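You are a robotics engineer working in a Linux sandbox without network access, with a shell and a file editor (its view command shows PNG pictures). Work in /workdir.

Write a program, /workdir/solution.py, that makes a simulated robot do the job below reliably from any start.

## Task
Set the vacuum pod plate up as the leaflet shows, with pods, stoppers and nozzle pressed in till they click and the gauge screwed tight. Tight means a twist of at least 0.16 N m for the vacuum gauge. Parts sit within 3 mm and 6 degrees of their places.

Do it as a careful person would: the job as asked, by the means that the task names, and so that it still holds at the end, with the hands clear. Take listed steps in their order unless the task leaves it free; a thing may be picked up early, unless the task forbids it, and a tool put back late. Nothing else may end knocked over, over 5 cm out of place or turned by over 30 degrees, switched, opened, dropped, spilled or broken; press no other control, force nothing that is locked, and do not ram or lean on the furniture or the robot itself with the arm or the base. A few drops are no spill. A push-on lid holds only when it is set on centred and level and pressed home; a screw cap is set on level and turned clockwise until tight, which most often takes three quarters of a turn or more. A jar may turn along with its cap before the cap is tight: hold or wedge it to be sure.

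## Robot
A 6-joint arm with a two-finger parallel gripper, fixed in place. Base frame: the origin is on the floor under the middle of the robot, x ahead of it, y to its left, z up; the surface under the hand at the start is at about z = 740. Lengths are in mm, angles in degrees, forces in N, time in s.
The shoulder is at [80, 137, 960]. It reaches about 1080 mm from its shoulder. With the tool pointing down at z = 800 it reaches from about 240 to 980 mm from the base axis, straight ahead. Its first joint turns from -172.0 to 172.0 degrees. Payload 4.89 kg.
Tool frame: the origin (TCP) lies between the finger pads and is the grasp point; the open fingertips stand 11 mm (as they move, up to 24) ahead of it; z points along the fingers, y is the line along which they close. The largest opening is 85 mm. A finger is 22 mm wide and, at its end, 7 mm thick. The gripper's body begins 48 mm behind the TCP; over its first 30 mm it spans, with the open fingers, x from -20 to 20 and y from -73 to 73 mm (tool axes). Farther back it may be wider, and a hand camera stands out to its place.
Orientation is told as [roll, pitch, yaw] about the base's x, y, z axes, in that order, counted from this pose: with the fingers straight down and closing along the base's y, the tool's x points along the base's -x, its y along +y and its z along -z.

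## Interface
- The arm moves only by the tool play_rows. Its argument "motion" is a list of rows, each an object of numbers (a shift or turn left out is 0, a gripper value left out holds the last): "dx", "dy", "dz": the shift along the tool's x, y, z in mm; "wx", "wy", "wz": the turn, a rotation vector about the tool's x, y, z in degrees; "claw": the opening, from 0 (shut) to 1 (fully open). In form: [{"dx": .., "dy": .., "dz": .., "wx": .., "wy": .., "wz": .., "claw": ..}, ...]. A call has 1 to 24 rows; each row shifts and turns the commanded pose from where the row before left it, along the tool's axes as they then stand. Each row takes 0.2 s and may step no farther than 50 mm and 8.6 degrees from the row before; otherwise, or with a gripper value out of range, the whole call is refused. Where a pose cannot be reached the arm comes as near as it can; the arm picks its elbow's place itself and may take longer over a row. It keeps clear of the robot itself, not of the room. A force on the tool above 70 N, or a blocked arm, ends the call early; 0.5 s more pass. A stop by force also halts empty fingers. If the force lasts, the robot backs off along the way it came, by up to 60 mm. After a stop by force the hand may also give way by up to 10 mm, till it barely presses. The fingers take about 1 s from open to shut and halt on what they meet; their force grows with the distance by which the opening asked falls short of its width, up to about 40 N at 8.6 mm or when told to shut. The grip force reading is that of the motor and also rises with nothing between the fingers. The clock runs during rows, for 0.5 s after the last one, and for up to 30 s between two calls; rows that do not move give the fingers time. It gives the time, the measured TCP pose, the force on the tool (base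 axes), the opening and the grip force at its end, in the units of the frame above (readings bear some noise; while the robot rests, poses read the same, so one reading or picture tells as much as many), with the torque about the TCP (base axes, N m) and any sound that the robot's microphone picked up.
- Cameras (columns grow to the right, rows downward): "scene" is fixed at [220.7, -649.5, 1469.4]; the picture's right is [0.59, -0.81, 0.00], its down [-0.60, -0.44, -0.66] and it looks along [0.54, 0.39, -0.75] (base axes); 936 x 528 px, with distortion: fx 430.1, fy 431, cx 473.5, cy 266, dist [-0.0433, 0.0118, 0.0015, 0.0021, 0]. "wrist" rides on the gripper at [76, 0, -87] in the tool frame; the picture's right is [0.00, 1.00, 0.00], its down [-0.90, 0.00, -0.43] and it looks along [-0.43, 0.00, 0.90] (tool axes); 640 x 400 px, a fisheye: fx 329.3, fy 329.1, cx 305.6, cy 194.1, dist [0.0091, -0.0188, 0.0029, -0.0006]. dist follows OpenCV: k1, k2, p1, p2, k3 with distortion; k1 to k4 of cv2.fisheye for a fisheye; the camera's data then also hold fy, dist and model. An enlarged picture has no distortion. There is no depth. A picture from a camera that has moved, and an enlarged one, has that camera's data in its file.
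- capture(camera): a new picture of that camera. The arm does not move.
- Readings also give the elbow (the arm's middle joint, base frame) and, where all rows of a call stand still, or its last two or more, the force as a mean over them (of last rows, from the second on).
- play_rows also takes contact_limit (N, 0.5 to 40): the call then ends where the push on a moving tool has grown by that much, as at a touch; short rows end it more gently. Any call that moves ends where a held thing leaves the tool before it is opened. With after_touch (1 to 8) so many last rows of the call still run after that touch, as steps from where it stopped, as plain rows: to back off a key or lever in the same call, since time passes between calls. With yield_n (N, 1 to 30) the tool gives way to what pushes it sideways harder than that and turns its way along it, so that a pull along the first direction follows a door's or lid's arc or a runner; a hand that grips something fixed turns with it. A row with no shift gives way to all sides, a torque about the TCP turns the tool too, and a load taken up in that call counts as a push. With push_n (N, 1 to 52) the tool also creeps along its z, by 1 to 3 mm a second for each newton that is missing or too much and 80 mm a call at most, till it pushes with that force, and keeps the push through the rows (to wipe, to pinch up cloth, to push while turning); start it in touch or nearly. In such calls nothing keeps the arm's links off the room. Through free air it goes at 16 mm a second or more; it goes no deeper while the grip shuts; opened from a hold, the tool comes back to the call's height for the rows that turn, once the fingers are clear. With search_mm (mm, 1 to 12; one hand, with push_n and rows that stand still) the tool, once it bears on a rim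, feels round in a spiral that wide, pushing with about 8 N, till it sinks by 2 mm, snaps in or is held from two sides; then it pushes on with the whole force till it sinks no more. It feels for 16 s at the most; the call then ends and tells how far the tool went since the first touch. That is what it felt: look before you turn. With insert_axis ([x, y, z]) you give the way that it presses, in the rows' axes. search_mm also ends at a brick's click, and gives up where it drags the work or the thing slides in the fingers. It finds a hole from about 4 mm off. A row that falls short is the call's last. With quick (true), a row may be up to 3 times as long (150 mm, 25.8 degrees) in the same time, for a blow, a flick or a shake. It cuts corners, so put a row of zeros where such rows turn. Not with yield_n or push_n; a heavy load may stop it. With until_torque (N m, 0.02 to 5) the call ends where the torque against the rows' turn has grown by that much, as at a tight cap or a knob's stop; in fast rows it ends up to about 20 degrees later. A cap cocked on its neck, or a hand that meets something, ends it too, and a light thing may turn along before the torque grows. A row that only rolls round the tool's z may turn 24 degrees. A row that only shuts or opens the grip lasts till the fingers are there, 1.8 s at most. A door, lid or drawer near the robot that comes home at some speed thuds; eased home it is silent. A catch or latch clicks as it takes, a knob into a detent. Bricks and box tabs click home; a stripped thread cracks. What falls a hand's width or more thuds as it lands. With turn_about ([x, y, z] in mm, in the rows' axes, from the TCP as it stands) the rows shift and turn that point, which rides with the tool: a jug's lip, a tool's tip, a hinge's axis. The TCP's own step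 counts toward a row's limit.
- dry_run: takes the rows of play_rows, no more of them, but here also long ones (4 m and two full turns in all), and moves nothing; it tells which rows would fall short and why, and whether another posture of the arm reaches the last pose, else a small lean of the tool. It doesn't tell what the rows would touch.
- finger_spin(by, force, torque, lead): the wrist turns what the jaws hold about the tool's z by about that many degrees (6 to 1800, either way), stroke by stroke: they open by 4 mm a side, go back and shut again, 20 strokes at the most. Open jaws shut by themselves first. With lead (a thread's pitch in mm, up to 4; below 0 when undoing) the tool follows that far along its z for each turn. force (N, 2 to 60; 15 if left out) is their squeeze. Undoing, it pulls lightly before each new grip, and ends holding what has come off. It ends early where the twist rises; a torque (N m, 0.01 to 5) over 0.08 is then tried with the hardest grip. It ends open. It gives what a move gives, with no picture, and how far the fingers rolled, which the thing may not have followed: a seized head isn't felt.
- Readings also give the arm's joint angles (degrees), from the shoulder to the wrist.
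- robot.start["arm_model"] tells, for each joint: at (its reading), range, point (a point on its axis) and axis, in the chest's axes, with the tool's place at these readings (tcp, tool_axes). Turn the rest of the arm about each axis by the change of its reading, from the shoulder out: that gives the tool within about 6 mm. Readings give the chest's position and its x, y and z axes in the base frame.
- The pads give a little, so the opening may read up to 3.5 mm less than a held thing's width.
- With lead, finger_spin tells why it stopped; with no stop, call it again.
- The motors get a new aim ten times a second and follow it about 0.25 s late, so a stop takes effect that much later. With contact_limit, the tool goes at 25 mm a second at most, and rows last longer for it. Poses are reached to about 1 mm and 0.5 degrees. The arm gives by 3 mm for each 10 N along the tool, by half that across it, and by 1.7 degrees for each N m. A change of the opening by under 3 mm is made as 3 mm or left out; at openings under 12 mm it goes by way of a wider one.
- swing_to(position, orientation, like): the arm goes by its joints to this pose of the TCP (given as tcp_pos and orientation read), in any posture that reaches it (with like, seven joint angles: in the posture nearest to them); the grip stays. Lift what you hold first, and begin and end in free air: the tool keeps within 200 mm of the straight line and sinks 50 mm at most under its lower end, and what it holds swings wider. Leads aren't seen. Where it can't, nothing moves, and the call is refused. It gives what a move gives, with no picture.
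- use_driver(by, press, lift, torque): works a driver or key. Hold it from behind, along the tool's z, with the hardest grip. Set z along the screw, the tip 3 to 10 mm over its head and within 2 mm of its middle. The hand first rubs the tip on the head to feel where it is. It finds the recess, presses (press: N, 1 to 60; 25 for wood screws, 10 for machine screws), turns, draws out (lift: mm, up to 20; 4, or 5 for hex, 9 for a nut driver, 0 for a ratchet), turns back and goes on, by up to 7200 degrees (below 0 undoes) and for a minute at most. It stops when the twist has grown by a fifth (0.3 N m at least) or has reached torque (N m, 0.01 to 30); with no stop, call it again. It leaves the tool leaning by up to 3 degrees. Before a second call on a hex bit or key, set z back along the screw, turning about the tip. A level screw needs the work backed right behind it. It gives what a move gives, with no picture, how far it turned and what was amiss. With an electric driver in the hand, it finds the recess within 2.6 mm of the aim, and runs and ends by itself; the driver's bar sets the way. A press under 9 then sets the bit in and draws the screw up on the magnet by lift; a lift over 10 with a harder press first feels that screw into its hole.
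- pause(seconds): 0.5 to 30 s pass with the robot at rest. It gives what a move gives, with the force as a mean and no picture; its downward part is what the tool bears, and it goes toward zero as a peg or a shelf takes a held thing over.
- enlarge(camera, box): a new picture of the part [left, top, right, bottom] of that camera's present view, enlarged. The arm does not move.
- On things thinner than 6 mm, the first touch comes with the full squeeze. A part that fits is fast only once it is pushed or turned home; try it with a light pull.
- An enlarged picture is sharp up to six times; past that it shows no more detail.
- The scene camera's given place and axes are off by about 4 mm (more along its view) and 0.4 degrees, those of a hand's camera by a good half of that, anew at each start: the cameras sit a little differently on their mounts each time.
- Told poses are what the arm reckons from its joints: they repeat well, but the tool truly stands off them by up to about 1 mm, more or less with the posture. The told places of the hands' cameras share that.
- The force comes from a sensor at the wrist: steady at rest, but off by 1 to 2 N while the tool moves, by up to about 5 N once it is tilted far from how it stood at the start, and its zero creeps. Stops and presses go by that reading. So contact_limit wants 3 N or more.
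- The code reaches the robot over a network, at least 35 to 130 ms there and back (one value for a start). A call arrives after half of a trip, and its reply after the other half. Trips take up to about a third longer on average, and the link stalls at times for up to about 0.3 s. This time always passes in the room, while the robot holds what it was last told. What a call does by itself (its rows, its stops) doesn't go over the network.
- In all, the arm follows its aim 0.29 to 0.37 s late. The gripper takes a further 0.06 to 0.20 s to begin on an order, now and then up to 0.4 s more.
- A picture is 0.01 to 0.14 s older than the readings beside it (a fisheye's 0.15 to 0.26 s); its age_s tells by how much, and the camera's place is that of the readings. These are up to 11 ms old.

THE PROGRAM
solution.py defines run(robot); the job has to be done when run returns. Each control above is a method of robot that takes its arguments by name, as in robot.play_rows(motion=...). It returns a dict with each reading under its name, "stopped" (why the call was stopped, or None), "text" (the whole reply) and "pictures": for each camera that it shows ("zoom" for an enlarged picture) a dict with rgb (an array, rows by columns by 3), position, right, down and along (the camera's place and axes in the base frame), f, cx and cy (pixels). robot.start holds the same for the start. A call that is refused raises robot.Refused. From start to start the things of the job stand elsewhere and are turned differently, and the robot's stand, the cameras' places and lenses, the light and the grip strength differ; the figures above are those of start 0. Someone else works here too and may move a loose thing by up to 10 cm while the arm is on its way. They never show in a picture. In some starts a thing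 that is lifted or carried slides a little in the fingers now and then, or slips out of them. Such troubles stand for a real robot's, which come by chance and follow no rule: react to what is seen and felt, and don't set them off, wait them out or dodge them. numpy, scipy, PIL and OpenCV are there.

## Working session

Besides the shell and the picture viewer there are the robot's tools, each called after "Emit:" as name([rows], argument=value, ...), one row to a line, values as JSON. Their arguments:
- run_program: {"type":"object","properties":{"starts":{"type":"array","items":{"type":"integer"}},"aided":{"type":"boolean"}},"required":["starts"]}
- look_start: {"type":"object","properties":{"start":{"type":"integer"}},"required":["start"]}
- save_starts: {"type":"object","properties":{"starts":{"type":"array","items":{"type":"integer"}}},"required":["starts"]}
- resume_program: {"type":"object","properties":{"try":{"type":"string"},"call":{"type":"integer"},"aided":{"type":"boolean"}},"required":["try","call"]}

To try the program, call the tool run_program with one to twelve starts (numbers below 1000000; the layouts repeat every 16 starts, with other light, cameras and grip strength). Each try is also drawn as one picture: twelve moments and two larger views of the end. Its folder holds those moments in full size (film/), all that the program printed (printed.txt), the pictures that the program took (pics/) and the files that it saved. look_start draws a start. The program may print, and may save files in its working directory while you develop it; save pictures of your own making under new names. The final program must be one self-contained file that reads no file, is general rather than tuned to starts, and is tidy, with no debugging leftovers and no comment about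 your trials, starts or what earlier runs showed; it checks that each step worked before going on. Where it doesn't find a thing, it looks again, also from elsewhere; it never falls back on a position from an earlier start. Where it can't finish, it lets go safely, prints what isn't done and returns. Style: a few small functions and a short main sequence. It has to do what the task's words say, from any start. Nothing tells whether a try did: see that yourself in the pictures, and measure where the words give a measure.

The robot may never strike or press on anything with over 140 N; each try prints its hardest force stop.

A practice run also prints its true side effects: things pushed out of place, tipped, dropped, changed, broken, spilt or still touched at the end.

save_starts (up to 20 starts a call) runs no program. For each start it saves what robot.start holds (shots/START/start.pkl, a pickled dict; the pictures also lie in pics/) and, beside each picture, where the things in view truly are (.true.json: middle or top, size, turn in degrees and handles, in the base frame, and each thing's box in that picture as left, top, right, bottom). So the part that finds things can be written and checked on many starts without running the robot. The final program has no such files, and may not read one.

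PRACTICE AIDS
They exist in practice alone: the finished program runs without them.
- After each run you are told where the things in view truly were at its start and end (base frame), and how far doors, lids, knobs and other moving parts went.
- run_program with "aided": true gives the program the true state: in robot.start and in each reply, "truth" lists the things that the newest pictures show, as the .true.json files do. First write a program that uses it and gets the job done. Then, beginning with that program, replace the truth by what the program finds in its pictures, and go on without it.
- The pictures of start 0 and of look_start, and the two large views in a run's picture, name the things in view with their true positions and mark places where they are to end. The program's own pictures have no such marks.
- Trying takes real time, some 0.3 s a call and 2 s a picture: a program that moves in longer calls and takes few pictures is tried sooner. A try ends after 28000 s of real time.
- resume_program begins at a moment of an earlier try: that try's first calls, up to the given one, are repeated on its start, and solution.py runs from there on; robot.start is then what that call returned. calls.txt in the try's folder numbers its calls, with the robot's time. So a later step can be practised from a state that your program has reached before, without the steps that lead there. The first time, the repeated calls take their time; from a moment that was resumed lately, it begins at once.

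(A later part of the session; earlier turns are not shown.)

```bash
cd /workdir; ls; wc -l dev/p*.py dev/dbg.py; cat dev/b.sh; cat dev/dbg.py; cat dev/p1_model.py
```

```text
dev
pics
runs
shots
solution.py
start0
  307 dev/p1_model.py
  146 dev/p2_vision.py
  206 dev/p2b_parts.py
   86 dev/p3_arm.py
  161 dev/p4_plan.py
  131 dev/p5_grasp.py
   92 dev/p6_bench.py
  287 dev/p7_skills.py
   25 dev/dbg.py
 1441 total
#!/bin/bash
cd /workdir/dev; ./mk.sh p1_model.py p2_vision.py p2b_parts.py p3_arm.py p4_plan.py p5_grasp.py p6_bench.py p7_skills.py dbg.py "$@"; cd /tmp; python3 -c "exec(open('/workdir/solution.py').read())"; wc -l /workdir/solution.py


import pickle, time
np.set_printoptions(suppress=True, precision=2, linewidth=200)
_LOG = open("log.txt", "w")
_T = [0.0]
def debug(*a):
    _LOG.write("%6.1f " % _T[0] + " ".join(str(x) for x in a) + "\n"); _LOG.flush()
_note = Arm.note
def _note2(self, reading):
    _T[0] = reading["time_s"]
    return _note(self, reading)
Arm.note = _note2

_N = [0]
def keep(name, view, part=None):
    im = np.clip(view.rgb * 125, 0, 255).astype(np.uint8).copy()
    im[cv2.morphologyEx(view.free, cv2.MORPH_GRADIENT, np.ones((2, 2))) > 0] = (0, 200, 255)
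    if part is not None:
        pts, n, seen, dist = find_edges(part, view, 1.5)
        if len(pts) >= 10:
            for a, b, dd in zip(view.pixels(carry(part.pose, pts)), seen, dist):
                cv2.circle(im, np.int32(a * 16), 20, (0, 255, 0) if dd > .5 and norm(a - b) / view.scale(part.middle) < .5 else (255, 0, 255), -1, cv2.LINE_AA, 4)
    _N[0] += 1
    cv2.imwrite("k%03d_%s_%d.jpg" % (_N[0], name, _T[0]), im[..., ::-1])
"""Sets up the vacuum pod plate in the leaflet's order, guided by the hand camera.

Once the plate is found, all places are in its frame: the origin is in the middle of its top,
x runs along it towards the gauge stud, y towards the leaflet, z up. Units: mm, degrees, N.
"""
import itertools
from dataclasses import dataclass
from functools import cached_property, lru_cache

import cv2
import numpy as np
from numpy.linalg import inv, norm
from scipy.optimize import least_squares
from scipy.spatial.transform import Rotation

# ---------------------------------------------------------------- the parts and the bench

BLUE, RED, GOLD, DARK, WHITE, PLAIN, MIRROR = range(1, 8)


@dataclass(frozen=True)
class Kind:
    """A turned part. Its z axis runs from the end that goes in first to its top."""
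    name: str
    count: int
    colour: int
    shape: tuple       # slices: (z from, z to, radius from, radius to, material)
    tilts: tuple       # the tilts at which it comes to rest
    grips: tuple       # (z, width) where the pads can take it
    bore: float = 0.0

    @property
    def length(self):
        return self.shape[-1][1]

    @property
    def radius(self):
        return max(self.rims)[0]

    @property
    def materials(self):
        return {piece[4] for piece in self.shape} - {PLAIN, MIRROR}

    @cached_property
    def rims(self):
        ends = {(r, z) for z0, z1, r0, r1, _ in self.shape for r, z in ((r0, z0), (r1, z1))}
        return sorted(ends | {(self.bore, z) for _, z in ends if self.bore})


STEM = 14


def stem(tip, side):
    return (0, 1.5, 6.25, 7.7, tip), (1.5, 5, 7.7, 7.7, side), (5, 7.5, 7.7, 7.7, PLAIN), (7.5, STEM, 7.7, 7.7, side)


GAUGE = Kind("gauge", 1, DARK,
             ((0, 11, 12.9, 12.9, GOLD), (11, 14, 20, 23.4, DARK), (14, 31.2, 23.4, 23.4, DARK),
              (31.2, 31.9, 23.4, 22.6, DARK), (31.9, 32, 21.05, 21.05, WHITE)),
             (0, 53, 91, 180), ((22, 47),))
STOPPER = Kind("stopper", 2, RED,
               stem(RED, RED) + ((STEM, 17, 12.4, 12.4, RED), (17, 19, 12.4, 10, RED),
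                                 (19, 29.1, 9.95, 9.95, RED), (29.1, 30, 9.95, 9.1, RED)),
               (0, 70, 103, 180), ((25, 20), (15.7, 25)))
POD = Kind("pod", 4, BLUE,
           stem(PLAIN, MIRROR) + ((STEM, 38, 22, 22, BLUE), (38, 42, 22, 26, BLUE), (42, 49.3, 26, 26, BLUE),
                                  (49.3, 50, 26, 25.3, BLUE), (50, 55.5, 16.3, 16.3, MIRROR), (55.5, 57, 16.3, 14.8, PLAIN)),
           (0, 82, 180), ((45.7, 52), (24, 44)))
RING = Kind("ring", 4, DARK, ((0, 10, 26, 26, DARK),), (0, 20, 45), ((5, 44),), bore=16.6)
PIN = Kind("pin", 3, GOLD,
           ((0, 1, 4, 5, PLAIN), (1, STEM, 5, 5, MIRROR), (STEM, 72, 8, 8, GOLD), (72, 73, 8, 7, GOLD)),
           (0, 90, 180), ((58, 16), (42, 16)))
NOZZLE = Kind("nozzle", 1, GOLD,
              stem(GOLD, GOLD) + ((STEM, 28, 11.9, 11.9, GOLD), (28, 29.5, 11.9, 10.4, GOLD), (29.5, 30.5, 6.2, 6.2, GOLD))
              + tuple((z, z + 5.875, 7.65, 6.15, GOLD) for z in (30.5, 36.375, 42.25, 48.125)),
              (0, 91, 180), ((22, 24),))
KINDS = (GAUGE, STOPPER, POD, RING, PIN, NOZZLE)

STUD = (128, -62)
STOPPER_PORTS = ((65, 25), (65, -60))
POD_PORTS = ((-95, 25), (-15, 25), (-95, -60), (-15, -60))
PIN_HOLES = ((-95, 90), (-15, 90), (-143, -18))
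NOZZLE_PORT = (128, 60)
HOLES = np.array([(*xy, 0) for xy in STOPPER_PORTS + POD_PORTS + (NOZZLE_PORT,) + PIN_HOLES], float)
HOLE_RADII = (8.0,) * 7 + (5.2,) * 3

TABLE_TOP, BOARD_TOP = -37, -28
ROUGH_TABLE_HEIGHT = 740
SUPPORTS = np.array([[(-620, -430, -200), (1500, 400, TABLE_TOP)],    # table
                     [(-400, -155, -40), (400, 145, BOARD_TOP)],      # board
                     [(-390, -80, -40), (-220, 140, -10)],            # pod rack
                     [(215, 79, -40), (390, 129, -10)],               # small rack
                     [(-160, -110, -40), (160, 110, 0)]], float)      # plate
ROOM = np.array([[(116, -74, 0), (140, -50, 15)],                     # stud
                 [(-900, -2000, -800), (-605, 600, 1500)],            # side wall
                 [(-900, 372, -800), (1500, 600, 1500)],              # back wall
                 [(-540, 75, 600), (700, 400, 900)],                  # shelf
                 [(-540, 200, 440), (700, 400, 600)],                 # its brackets
                 [(605, -430, -40), (1500, 150, 90)],                 # things on the next bench
                 [(605, 90, -40), (1500, 400, 290)]], float)          # leaflets on it
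LEAFLET_FOOT, LEAFLET_LEAN = (0, 159, TABLE_TOP), 28.6
LEAFLET = np.array([(-212, 0, 0), (212, 150, 308)], float)

# ---------------------------------------------------------------- geometry

X, Y, Z = np.eye(3)


def frame(shift=(0, 0, 0), turn=(0, 0, 0)):
    """4 x 4 poses from shifts and rotation vectors."""
    shift, turn = np.broadcast_arrays(np.asarray(shift, float), np.asarray(turn, float))
    pose = np.tile(np.eye(4), shift.shape[:-1] + (1, 1))
    turns = Rotation.from_rotvec(turn.reshape(-1, 3).copy(), degrees=True)
    pose[..., :3, :3] = turns.as_matrix().reshape(shift.shape + (3,))
    pose[..., :3, 3] = shift
    return pose


def turned(axis, angles):
    return frame(turn=np.multiply.outer(angles, axis))


def from_axes(x, y, z, origin):
    pose = frame(origin)
    pose[..., :3, :3] = np.stack([x, y, z], -1)
    return pose


def turn_of(pose):
    return Rotation.from_matrix(pose[:3, :3]).as_rotvec(degrees=True)


def carry(pose, points):
    return np.asarray(points, float) @ np.swapaxes(pose[..., :3, :3], -1, -2) + pose[..., None, :3, 3]


def unit(vectors):
    return vectors / np.maximum(norm(vectors, axis=-1, keepdims=True), 1e-9)


def angle(a, b):
    return np.degrees(np.arccos(np.clip(np.sum(unit(a) * unit(b), -1), -1, 1)))


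@lru_cache(None)
def circle(radius, z=0.0, count=48):
    around = np.linspace(0, 2 * np.pi, count, endpoint=False)
    return np.c_[radius * np.cos(around), radius * np.sin(around), np.full(count, z)]


def grid(*axes):
    return np.array(list(itertools.product(*axes)), float)


DOWN = turned(Y, 180)
LEAFLET_POSE = frame(LEAFLET_FOOT, -LEAFLET_LEAN * X)


@dataclass(eq=False)
class Part:
    kind: Kind
    pose: np.ndarray
    match: float = 1.0
    views: tuple = ()      # the pictures that the pose rests on

    @property
    def axis(self):
        return unit(self.pose[:3, 2])

    @property
    def middle(self):
        return self.pose[:3, 3] + self.axis * self.kind.length / 2

    @property
    def tilt(self):
        return angle(self.axis, Z)

    @property
    def skin(self):
        return carry(self.pose, skin(self.kind))

    def distance(self, points):
        """How far the points lie outside the part."""
        offset = points - self.pose[:3, 3]
        along = offset @ self.axis
        out = np.sqrt(np.maximum(np.sum(offset ** 2, -1) - along ** 2, 0))
        gaps = [np.hypot(np.maximum(out - np.interp(along, (z0, z1), (r0, r1)), 0),
                         np.maximum(np.maximum(z0 - along, along - z1), 0))
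                for z0, z1, r0, r1, _ in self.kind.shape]
        return np.min(gaps, 0)


def posed(middle, axis, kind):
    """The pose of a part with that middle and axis; its y axis is level."""
    level = unit(np.cross(Z, axis)) if abs(axis[2]) < 0.99999 else Y
    level = unit(level - axis * (level @ axis))
    return from_axes(np.cross(level, axis), level, axis, middle - axis * kind.length / 2)


@lru_cache(None)
def skin(kind):
    """Points on the part's rims."""
    return np.vstack([circle(r, z, 16) for r, z in kind.rims])


def support_height(point):
    over = np.all((SUPPORTS[:, 0, :2] <= point[:2]) & (point[:2] <= SUPPORTS[:, 1, :2]), 1)
    return SUPPORTS[over, 1, 2].max(initial=TABLE_TOP)


# ---------------------------------------------------------------- the robot's shape

def fingertip(gap):
    """How far the fingertips stand ahead of the TCP at this opening."""
    return np.sqrt(57.15 ** 2 - (gap / 2 - 4.9) ** 2) - 32.0


def mirrored(spheres):
    return np.vstack([spheres, spheres * (1, -1, 1, 1)])


def pad_spheres(gap):
    rim = np.vstack([grid((-11, 11), np.arange(-37, -2, 4.25)), grid(np.linspace(-8.5, 8.5, 5), (0,)),
                     grid((-3.7, 3.7), (-7, -15, -23, -31))])
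    return mirrored(np.array([(x, gap / 2 + y, fingertip(gap) + z, 0) for x, z in rim for y in (0, 7)]))


def linkage_spheres(gap):
    """One finger's back, outer link and inner link."""
    y, z = gap / 2, fingertip(gap)
    back = grid((-4, 4), (y + 9,), z - np.arange(10, 40, 7), (5,))
    outer = np.linspace((y + 21, z - 47), (55 + gap / 12, -66 - gap / 5), 5)
    inner = np.linspace((y + 9, z - 45), (13, -75), 5)
    return np.vstack([back, [(x, *yz, 11) for yz in outer for x in (-7, 7)],
                      [(x, *yz, 9) for yz in inner for x in (-12, 12)]])


PALM = np.vstack([grid((-17, 17), (-16, 0, 16), (-52,), (5,)), grid((0,), (-16, 0, 16), (-70, -86), (24,))])
BODY = np.vstack([PALM,
                  np.c_[circle(28, -108, 10), np.full(10, 14)],              # the housing's rim
                  grid((0,), (0,), np.arange(-130, -280, -24), (46,)),       # housing and last joint
                  [(82, 0, -96, 26), (58, 0, -110, 14)],                     # camera and its strut
                  grid((-43,), (-8, 8), (-90, -108), (19,))])                # box opposite it


@lru_cache(None)
def hand_spheres(gap):
    return np.vstack([pad_spheres(gap), mirrored(linkage_spheres(gap)), BODY])


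def hand_pieces(gap):
    """The convex pieces of the hand that its camera sees."""
    pads, links = pad_spheres(gap), linkage_spheres(gap)
    finger = [np.vstack([pads[pads[:, 1] > 0], links[:10]]), links[10:20], links[20:]]
    return finger + [piece * (1, -1, 1, 1) for piece in finger] + [PALM]


def wrist_of(shoulder, position, z):
    """The wrist's middle and the arm's directions (ahead, sideways, last link) for a tool axis."""
    wrist = position - 242 * z
    span = wrist - shoulder
    heading = (np.arctan2(span[..., 1], span[..., 0])
               - np.arcsin(np.minimum(134 / norm(span[..., :2], axis=-1), 1)))
    ahead = np.stack([np.cos(heading), np.sin(heading), 0 * heading], -1)
    side = np.cross(Z, ahead)
    return wrist, ahead, side, unit(np.cross(z, side))


def posture(shoulder, tools):
    """For each tool pose: is it in easy reach, the last joint's angle, and the links as spheres."""
    x, z = tools[:, :3, 0], tools[:, :3, 2]
    wrist, ahead, side, link = wrist_of(shoulder, tools[:, :3, 3], z)
    knuckle = wrist - 100 * link
    out, up = np.sum((knuckle - shoulder) * ahead, 1), knuckle[:, 2] - shoulder[2]
    bend = np.arccos(np.clip((out ** 2 + up ** 2 - 425 ** 2 - 392 ** 2) / (2 * 425 * 392), -1, 1))
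    lean = np.arctan2(out, up) - np.arctan2(392 * np.sin(bend), 425 + 392 * np.cos(bend))
    elbow = shoulder + 425 * (np.sin(lean)[:, None] * ahead + np.cos(lean)[:, None] * Z)
    roll = np.degrees(np.arctan2(np.sum(np.cross(x, link) * z, 1), -np.sum(x * link, 1)))
    easy = ((bend > np.radians(14)) & (bend < np.radians(150)) & (out > 110) & (abs(roll) < 168)
            & (abs(np.sum(z * side, 1)) < 0.9) & (z[:, 2] < -0.4))
    centres = np.concatenate([np.linspace(elbow, knuckle - 127 * side, 9), [elbow + 137 * side],
                              np.linspace(knuckle - 150 * side, knuckle, 5),
                              np.linspace(knuckle - 25 * link, wrist, 4)]).swapaxes(0, 1)
    return easy, roll, centres, np.r_[np.linspace(75, 55, 9), 75, np.full(9, 52)]


def rolled(shoulder, positions, z, rolls):
    """Tool poses from their positions, z axes and the last joint's angles."""
    link = wrist_of(shoulder, positions, z)[3]
    return from_axes(-link, np.cross(link, z), z, positions) @ turned(Z, rolls)


def block_distance(points, block):
    return norm(np.maximum(np.maximum(block[0] - points, points - block[1]), 0), axis=-1)


def clearance(centres, radii, parts, blocks=np.vstack([SUPPORTS, ROOM]), horizon=30.0):
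    """For each set of spheres, how near it comes to the bench, the room and the parts."""
    low, high = (centres - radii[:, None]).min((0, 1)) - horizon, (centres + radii[:, None]).max((0, 1)) + horizon
    gap = block_distance(carry(inv(LEAFLET_POSE), centres), LEAFLET)
    for block in blocks:
        if np.all(block[0] < high) and np.all(block[1] > low):
            gap = np.minimum(gap, block_distance(centres, block))
    for part in parts:
        near = norm(centres - part.middle, axis=-1) - radii < horizon + 45
        gap[near] = np.minimum(gap[near], part.distance(centres[near]) - 1.0)
    return np.minimum((gap - radii).min(1), horizon)
```

```bash
cd /workdir; cat dev/p2_vision.py dev/p2b_parts.py
```

```text
# ---------------------------------------------------------------- pictures

def ramp(values, low, high):
    return np.clip((values - low) / (high - low), 0, 1)


def sample(image, pixels):
    pixels = pixels.astype(np.float32)
    return cv2.remap(image, pixels[..., 0], pixels[..., 1], cv2.INTER_LINEAR)


def fill(image, pixels, value):
    cv2.fillConvexPoly(image, cv2.convexHull(np.int32(np.clip(pixels, -3e4, 3e4) * 16 + 0.5)), value, cv2.LINE_8, 4)


def camera_pose(picture):
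    pose = from_axes(picture["right"], picture["down"], picture["along"], picture["position"])
    return frame(pose[:3, 3], turn_of(pose))


class View:
    """An enlarged picture, the pose of the camera that took it, and the hand's pieces before it."""

    def __init__(self, picture, pose, grey=128.0, hand=()):
        self.rgb = (picture["rgb"] / grey).astype(np.float32)
        self.f, self.centre = picture["f"], np.array([picture["cx"], picture["cy"]])
        self.pose, self.hand = pose, hand

    @property
    def eye(self):
        return self.pose[:3, 3]

    @cached_property
    def free(self):
        """1 where the hand does not hide the scene."""
        free = np.ones(self.rgb.shape[:2], np.float32)
        for spheres in self.hand:
            outlines = spheres[:, None, :3] + (spheres[:, None, 3:] + 1.0) * circle(1, count=8) @ self.pose[:3, :3].T
            fill(free, self.pixels(outlines.reshape(-1, 3)), 0)
        return free

    @cached_property
    def colours(self):
        """For each material, how much every pixel looks like it (0 to 1)."""
        r, g, b = cv2.split(cv2.GaussianBlur(self.rgb, (0, 0), 0.8) + 0.03)
        shade = (g + b) / 2
        span = int(np.clip(self.f * 45 / (self.eye[2] - TABLE_TOP), 9, 301))
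        light = np.minimum(cv2.blur(cv2.dilate(shade, np.ones((span, span))), (span, span)), 1.25)
        neutral = ramp(abs(r - b) / (r + b), 0.36, 0.16)
        maps = np.zeros((MIRROR + 1, *shade.shape), np.float32)
        maps[BLUE] = ramp((b - r) / (b + r), 0.08, 0.32)
        maps[RED] = ramp((r - g) / (r + g), 0.25, 0.48)
        maps[GOLD] = ramp((g - b) / (g + b), 0.3, 0.54)
        maps[DARK] = ramp(shade / light, 0.65, 0.35) * neutral
        maps[WHITE] = ramp(shade / light, 0.6, 0.85) * neutral
        return maps

    def shows(self, part):
        """The share of the part that is in the picture and not behind the hand."""
        return sample(self.free, self.pixels(part.skin[None])).mean()

    def covers(self, part, point):
        hull = cv2.convexHull(np.float32(self.pixels(part.skin)))
        return cv2.pointPolygonTest(hull, tuple(self.pixels(point)), False) > 0

    def scale(self, point):
        """Pixels for each millimetre at the point."""
        return self.f / max((point - self.eye) @ self.pose[:3, 2], 1.0)

    def pixels(self, points):
        local = (points - self.pose[:3, 3]) @ self.pose[:3, :3]
        return local[..., :2] / np.maximum(local[..., 2:], 1.0) * self.f + self.centre

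    def onto(self, pixels, plane):
        """Where the pixels' rays meet the xy plane of the pose `plane`, in that pose's axes."""
        camera = inv(plane) @ self.pose
        rays = (pixels - self.centre) / self.f @ camera[:3, :2].T + camera[:3, 2]
        reach = -camera[2, 3] / rays[..., 2:]
        return camera[:3, 3] + rays * np.where(reach > 0, reach, 1e5)


def slopes(profiles):
    return np.gradient(cv2.GaussianBlur(profiles, (7, 1), 1.2), axis=1)


def peaks(values, steps):
    """Where each row peaks, near peaks first, and how high."""
    best = np.argmax((values * (1 - 0.5 * (steps / steps[-1]) ** 2))[:, 1:-1], 1) + 1
    before, peak, after = (values[np.arange(len(best)), best + k] for k in (-1, 0, 1))
    fine = np.clip(0.5 * (after - before) / np.maximum(2 * peak - before - after, 1e-6), -0.5, 0.5)
    return steps[best] + fine * (steps[1] - steps[0]), peak


# ---------------------------------------------------------------- finding the plate

def dark_spots(view, middle=(0, 0), reach=190):
    """Small dark spots on the level of the plate's top, as complex numbers x + iy."""
    xs, ys = np.meshgrid(middle[0] + np.arange(-reach, reach, 2.0), middle[1] + np.arange(-reach, reach, 2.0))
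    level = sample(view.rgb.mean(2), view.pixels(np.dstack([xs, ys, 0 * xs])))
    level = np.log(cv2.GaussianBlur(level, (0, 0), 1.2) + 0.08)
    around = np.min([np.roll(level, (round(y), round(x)), (0, 1)) for x, y, _ in circle(7.5, count=12)], 0)
    depth = around - level
    spots = np.flatnonzero((depth == cv2.dilate(depth, np.ones((9, 9)))) & (depth > 0.12))
    return (xs + 1j * ys).ravel()[spots[np.argsort(-depth.ravel()[spots])[:70]]]


def spot_plate(view):
    """The plate's pose from the pattern of its holes, or None."""
    middle = view.onto(np.array(view.rgb.shape[1::-1]) / 2, frame())
    spots, holes = dark_spots(view, middle, 600), HOLES[:, 0] + 1j * HOLES[:, 1]
    best, best_pairs = 0, None
    for a, b in itertools.combinations(holes[:7], 2):
        spans = spots[None, :] - spots[:, None]
        for i, j in np.argwhere(abs(abs(spans) - abs(b - a)) < 5):
            misses = abs((spots[i] + (holes - a) * spans[i, j] / (b - a))[:, None] - spots)
            hit = misses.min(1) < 5
            if hit.sum() > best:
                best, best_pairs = hit.sum(), (holes[hit], spots[misses.argmin(1)[hit]])
    if best < 8:
        return None
    model, seen = best_pairs
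    turn = np.angle(np.sum((seen - seen.mean()) * np.conj(model - model.mean())))
    origin = seen.mean() - model.mean() * np.exp(1j * turn)
    return frame((origin.real, origin.imag, 0), np.degrees(turn) * Z)


def hole_pixels(view, slack):
    """The holes whose whole rims show within `slack` of their places, and the pixels of their middles."""
    grey, outward, spots, found = view.rgb.mean(2), circle(1), dark_spots(view), []
    for hole, radius in zip(HOLES, HOLE_RADII):
        near = spots[abs(spots - complex(*hole[:2])) < slack]
        if not len(near):
            continue
        middle = np.array([near[0].real, near[0].imag, 0])
        for reach in (3.5, 2.0, 1.2):
            steps = np.linspace(-reach, reach, 25)
            profiles = sample(grey, view.pixels(middle + outward[:, None] * (radius + steps[:, None])))
            offsets = peaks(slopes(np.log(profiles + 0.8)), steps)[0]
            rim = least_squares(lambda v: outward[:, :2] @ v[:2] + v[2] - offsets, np.zeros(3),
                                loss="cauchy", f_scale=reach / 6)
            middle[:2] += rim.x[:2]
        if np.mean(abs(rim.fun) < 0.3) > 0.85 and abs(rim.x[2]) < 0.5:
            found.append((*hole, *view.pixels(middle)))
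    return np.hsplit(np.reshape(found, (-1, 5)), [3])


# ---------------------------------------------------------------- finding parts in pictures

FAIR_MATCH = 0.6


def paint(part, eye, pixels, shape):
    """The part's materials as seen from `eye`; `pixels` projects points into the picture."""
    def hull(image, value, *rims):
        fill(image, pixels(carry(part.pose, np.vstack([circle(*rim) for rim in rims]))), value)
        return image

    labels, level = np.zeros(shape, np.uint8), carry(inv(part.pose), eye)[0, 2]
    for z0, z1, r0, r1, material in sorted(part.kind.shape, key=lambda s: min(level - s[0], s[1] - level)):
        hull(labels, material, (r0, z0), (r1, z1))
    if part.kind.bore:
        near, far = (hull(np.zeros_like(labels), 1, (part.kind.bore, z)) for z in (0, part.kind.length))
        labels[near & far > 0] = 0
    return labels


class Patch:
    """The colours round a point of a view, at a pixel for each millimetre."""
    SIZE = 200

    def __init__(self, view, point, kind):
        self.view, self.zoom = view, 1 / view.scale(point)
        self.shift = self.SIZE / 2 - view.pixels(point) * self.zoom
        self.free = self.cut(view.free)
        self.colours = {material: self.cut(view.colours[material]) * self.free for material in kind.materials}

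    def cut(self, image):
        return cv2.warpAffine(image, np.c_[np.eye(2) * self.zoom, self.shift], (self.SIZE, self.SIZE))

    def likeness(self, part, slack):
        """How well the part explains the colours, and the shift across the view at which it does so best."""
        def total(image, region):
            window = image[top - slack:bottom + slack, left - slack:right + slack]
            return cv2.matchTemplate(window, region, cv2.TM_CCORR) if window.min() < 0.99 else region.sum()

        def mean(image, region):
            region = np.float32(region)
            return total(image, region) / np.maximum(total(self.free, region), 0.6 * region.sum() + 1e-3)

        def pixels(points):
            return self.view.pixels(points) * self.zoom + self.shift

        corners = pixels(part.skin)
        (left, top), (right, bottom) = np.int32(np.clip((corners.min(0) - 4, corners.max(0) + 5), slack, self.SIZE - slack))
        if min(right - left, bottom - top) < 8:
            return 0.0, np.zeros(3)
        labels = paint(part, self.view.eye, lambda points: pixels(points) - (left, top), (bottom - top, right - left))
        own, areas = labels == part.kind.colour, {material: np.sum(labels == material) for material in self.colours}
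        scores = np.ones((2 * slack + 1,) * 2) - mean(
            self.colours[part.kind.colour], cv2.dilate(np.uint8(own), np.ones((7, 7))) > (own | (labels == MIRROR)))
        for material in filter(areas.get, areas):
            scores *= np.maximum(mean(self.colours[material], labels == material), 0.001) ** (areas[material] / sum(areas.values()))
        row, column = np.unravel_index(scores.argmax(), scores.shape)
        return scores.max(), self.view.pose[:3, :2] @ (column - slack, row - slack)


def outline(part, view):
    """Points on the part's visible colour edges, the edges' normals, and the materials either side."""
    kind, eye = part.kind, carry(inv(part.pose), view.eye)[0]
    points = [circle(r, z, int(4 * r)) for r, z in kind.rims]
    tangents = [np.cross(Z, rim) for rim in points]
    for (z0, z1, r0, r1, _), side in itertools.product(kind.shape, (-1, 1)):
        around = np.arctan2(eye[1], eye[0]) + side * np.arccos(np.clip(
            (r0 + (r1 - r0) * (eye[2] - z0) / (z1 - z0)) / norm(eye[:2]), -1, 1))
        ends = np.array([(r * np.cos(around), r * np.sin(around), z) for r, z in ((r0, z0), (r1, z1))])
        points.append(np.linspace(*ends, int((z1 - z0) / 1.5) + 2)[1:-1])
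        tangents.append(np.tile(ends[1] - ends[0], (len(points[-1]), 1)))
    points, tangents = np.vstack(points), np.vstack(tangents)
    pixels = view.pixels(carry(part.pose, points))
    normals = unit(view.pixels(carry(part.pose, points + 0.1 * unit(tangents))) - pixels) @ [[0, 1], [-1, 0]]
    zoom = 6 / view.scale(part.middle)
    shift = 300 - view.pixels(part.middle) * zoom
    labels = paint(part, view.eye, lambda p: view.pixels(p) * zoom + shift, (600, 600))
    sides = np.array([labels[tuple(np.clip(np.int32(pixels * zoom + shift + k * normals + 0.5), 0, 599).T[::-1])] for k in (-1.6, 1.6)])
    shown = (sides[0] != sides[1]) & (sides.max(0) != MIRROR) & (sample(view.free, pixels[None])[0] > 0.99)
    return points[shown], normals[shown], sides[:, shown]


def find_edges(part, view, reach):
    """Outline points, normals, where the picture has each edge, and how distinct it is there."""
    points, normals, sides = outline(part, view)
    if len(points) < 10:
        return points, normals, normals, np.zeros(len(points))
    pixels, scale = view.pixels(carry(part.pose, points)), view.scale(part.middle)
    steps = np.linspace(-1, 1, 25) * max(reach * scale, 3)
    across = pixels[:, None] + normals[:, None] * steps[:, None]
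    tints = np.log(sum(sample(view.rgb, across + k * normals[:, None, ::-1] * (1, -1)) for k in (-1.5, 0, 1.5)) + 0.6)
    change = slopes(tints)
    evidence = norm(change, axis=2) / (steps[1] - steps[0]) * max(0.3 * scale, 1)
    if reach > 1.6:
        expected = sum(np.subtract(*np.float32(sides == m))[:, None] * sample(view.colours[m], across) for m in set(sides.ravel()))
        evidence *= 0.3 + ramp(-slopes(expected), 0, 0.1)
    offsets, strength = peaks(evidence, steps)
    hidden = sample(view.free, across).min(1) < 0.5
    return points, normals, pixels + normals * offsets[:, None], ramp(strength, 0.02, 0.08) * ~hidden


def fit(part, views, reaches=(5, 3, 2, 1.5, 1), spread=(8, 15)):
    """The part, moved so that its outline lies on the edges in the views.

    `spread` is how far (mm, degrees) it may be expected to be from where it is given.
    """
    start, change = part, np.zeros(6)
    about = frame(start.middle)
    moved = lambda v: about @ frame(v[..., :3], v[..., 3:]) @ inv(about) @ start.pose
    prior = np.diag(1 / np.repeat(spread, 3))
    for reach in reaches:
        edges = [(view, *find_edges(part, view, reach)) for view in views]
        for _ in range(3):
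            poses = moved(change + np.vstack([np.zeros(6), 0.01 * np.eye(6)]))
            misses = np.hstack([np.sum((view.pixels(carry(poses, points)) - seen) * normals, 2) / view.scale(part.middle)
                                for view, points, normals, seen, _ in edges])
            trust = np.hstack([edge[4] for edge in edges]) / (1 + (misses[0] / (0.25 * reach)) ** 2)
            rates = (misses[1:] - misses[0]).T / 0.01
            change -= np.linalg.lstsq(np.vstack([rates * trust[:, None] ** 0.5, prior]),
                                      np.r_[misses[0] * trust ** 0.5, prior @ change], rcond=None)[0]
        part = Part(part.kind, moved(change))
    return Part(part.kind, part.pose, min(agreement(part, view) for view in views), tuple(views))


def agreement(part, view):
    """The share of the part's outline that lies on edges in the view, lowered where colours are amiss."""
    points, normals, seen, distinct = find_edges(part, view, 1.5)
    if len(points) < 10:
        return 0.0
    misses = norm(view.pixels(carry(part.pose, points)) - seen, axis=1)
    on_edge = np.mean(distinct * ramp(misses / max(0.5 * view.scale(part.middle), 1), 2, 1))
    return float(np.sqrt(on_edge * max(Patch(view, part.middle, part.kind).likeness(part, 1)[0], 0)))


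@lru_cache(None)
def attitudes(kind):
    """Axes that the part may have at rest, each with the height of its middle over what it rests on."""
    axes = np.vstack([turned(Z, np.arange(0, 360, 360 / max(round(20 * np.sin(np.radians(tilt))), 1)))[:, :3, :3]
                      @ turned(Y, tilt)[:3, 2] for tilt in kind.tilts])
    return [(axis, -carry(posed(np.zeros(3), axis, kind), skin(kind))[:, 2].min()) for axis in axes]


def resting(view, pixel, kind, axis, height):
    """The part with that axis whose middle shows at the pixel, on the bench or with its stem in a hole."""
    for level in sorted(SUPPORTS[:, 1, 2], reverse=True):
        sunk = level > BOARD_TOP and axis[2] > 0.99 and kind not in (RING, GAUGE)
        plane = frame((level + height - STEM * sunk) * Z)
        middle = carry(plane, view.onto(pixel, plane))[0]
        if support_height(middle) >= level:
            break
    return Part(kind, posed(middle, axis, kind))


def identify(view, pixel, kinds):
    """The part that best explains what the view shows at that pixel, or None."""
    guesses = []
    for kind in kinds:
        patch = Patch(view, resting(view, pixel, kind, X, kind.radius).middle, kind)
        for attitude in attitudes(kind):
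            part = resting(view, pixel, kind, *attitude)
            score, shift = patch.likeness(part, 18)
            if score > 0.4:
                guesses.append((score, resting(view, view.pixels(part.middle + shift), kind, *attitude)))
    tried = []
    for _, guess in sorted(guesses, key=lambda guess: -guess[0]):
        if len(tried) < 4 and all(guess.kind != t.kind or angle(guess.axis, t.axis) > 30 for t in tried):
            tried.append(guess)
    return max((fit(guess, [view]) for guess in tried), key=lambda part: part.match, default=None)


def blobs(view, colour, scale):
    """Where the view has that colour, with holes filled; white discs of a dial's size count as dark."""
    mask = np.uint8(view.colours[colour] * view.free > 0.4)
    if colour == DARK:
        _, labels, stats, _ = cv2.connectedComponentsWithStats(np.uint8(view.colours[WHITE] > 0.9), connectivity=4)
        mask |= abs(np.log(stats[labels, cv2.CC_STAT_AREA] / (1200 * scale ** 2))) < 0.8
    for border in cv2.findContours(mask, cv2.RETR_LIST, cv2.CHAIN_APPROX_SIMPLE)[0]:
        if cv2.contourArea(border) < 2500 * scale ** 2:
            cv2.fillPoly(mask, [border], 1)
    return mask


def detect(view):
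    """All parts that the view shows on the bench."""
    height, width = view.free.shape
    ground = view.onto(np.dstack(np.meshgrid(np.arange(width), np.arange(height))), frame(-15 * Z))
    searched = view.free * (abs(ground[..., 0]) < 590) * (abs(ground[..., 1] + 35) < 370)
    fill(searched, view.pixels(carry(LEAFLET_POSE, grid(LEAFLET[:, 0], (0,), (50, LEAFLET[1, 2])))), 0)
    scale, found = view.scale(ground[height // 2, width // 2]), []
    for colour, size, least in ((BLUE, 12, 0.35), (RED, 7, 0.35), (GOLD, 8, 0.3), (DARK, 14, 0.55)):
        span = (int(2.4 * size * scale) | 1,) * 2
        left = cv2.blur(cv2.blur(np.float32(blobs(view, colour, scale) * searched), span), span)
        for _ in range(14):
            if left.max() < least:
                break
            pixel = np.array(cv2.minMaxLoc(left)[3], float)
            cv2.circle(left, np.int32(pixel), int(19 * scale), 0, cv2.FILLED)
            part = identify(view, pixel, [kind for kind in KINDS if colour in kind.materials])
            if part and part.match > FAIR_MATCH:
                fill(left, view.pixels(part.skin), 0)
                if view.shows(part) > 0.8 and (part.kind.colour != GOLD or norm(part.middle[:2] - STUD) > 25):
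                    found.append(part)
    return [part for part in found if not any(
        other.kind.colour == part.kind.colour and other.match > part.match and view.covers(other, part.middle) for other in found)]
```

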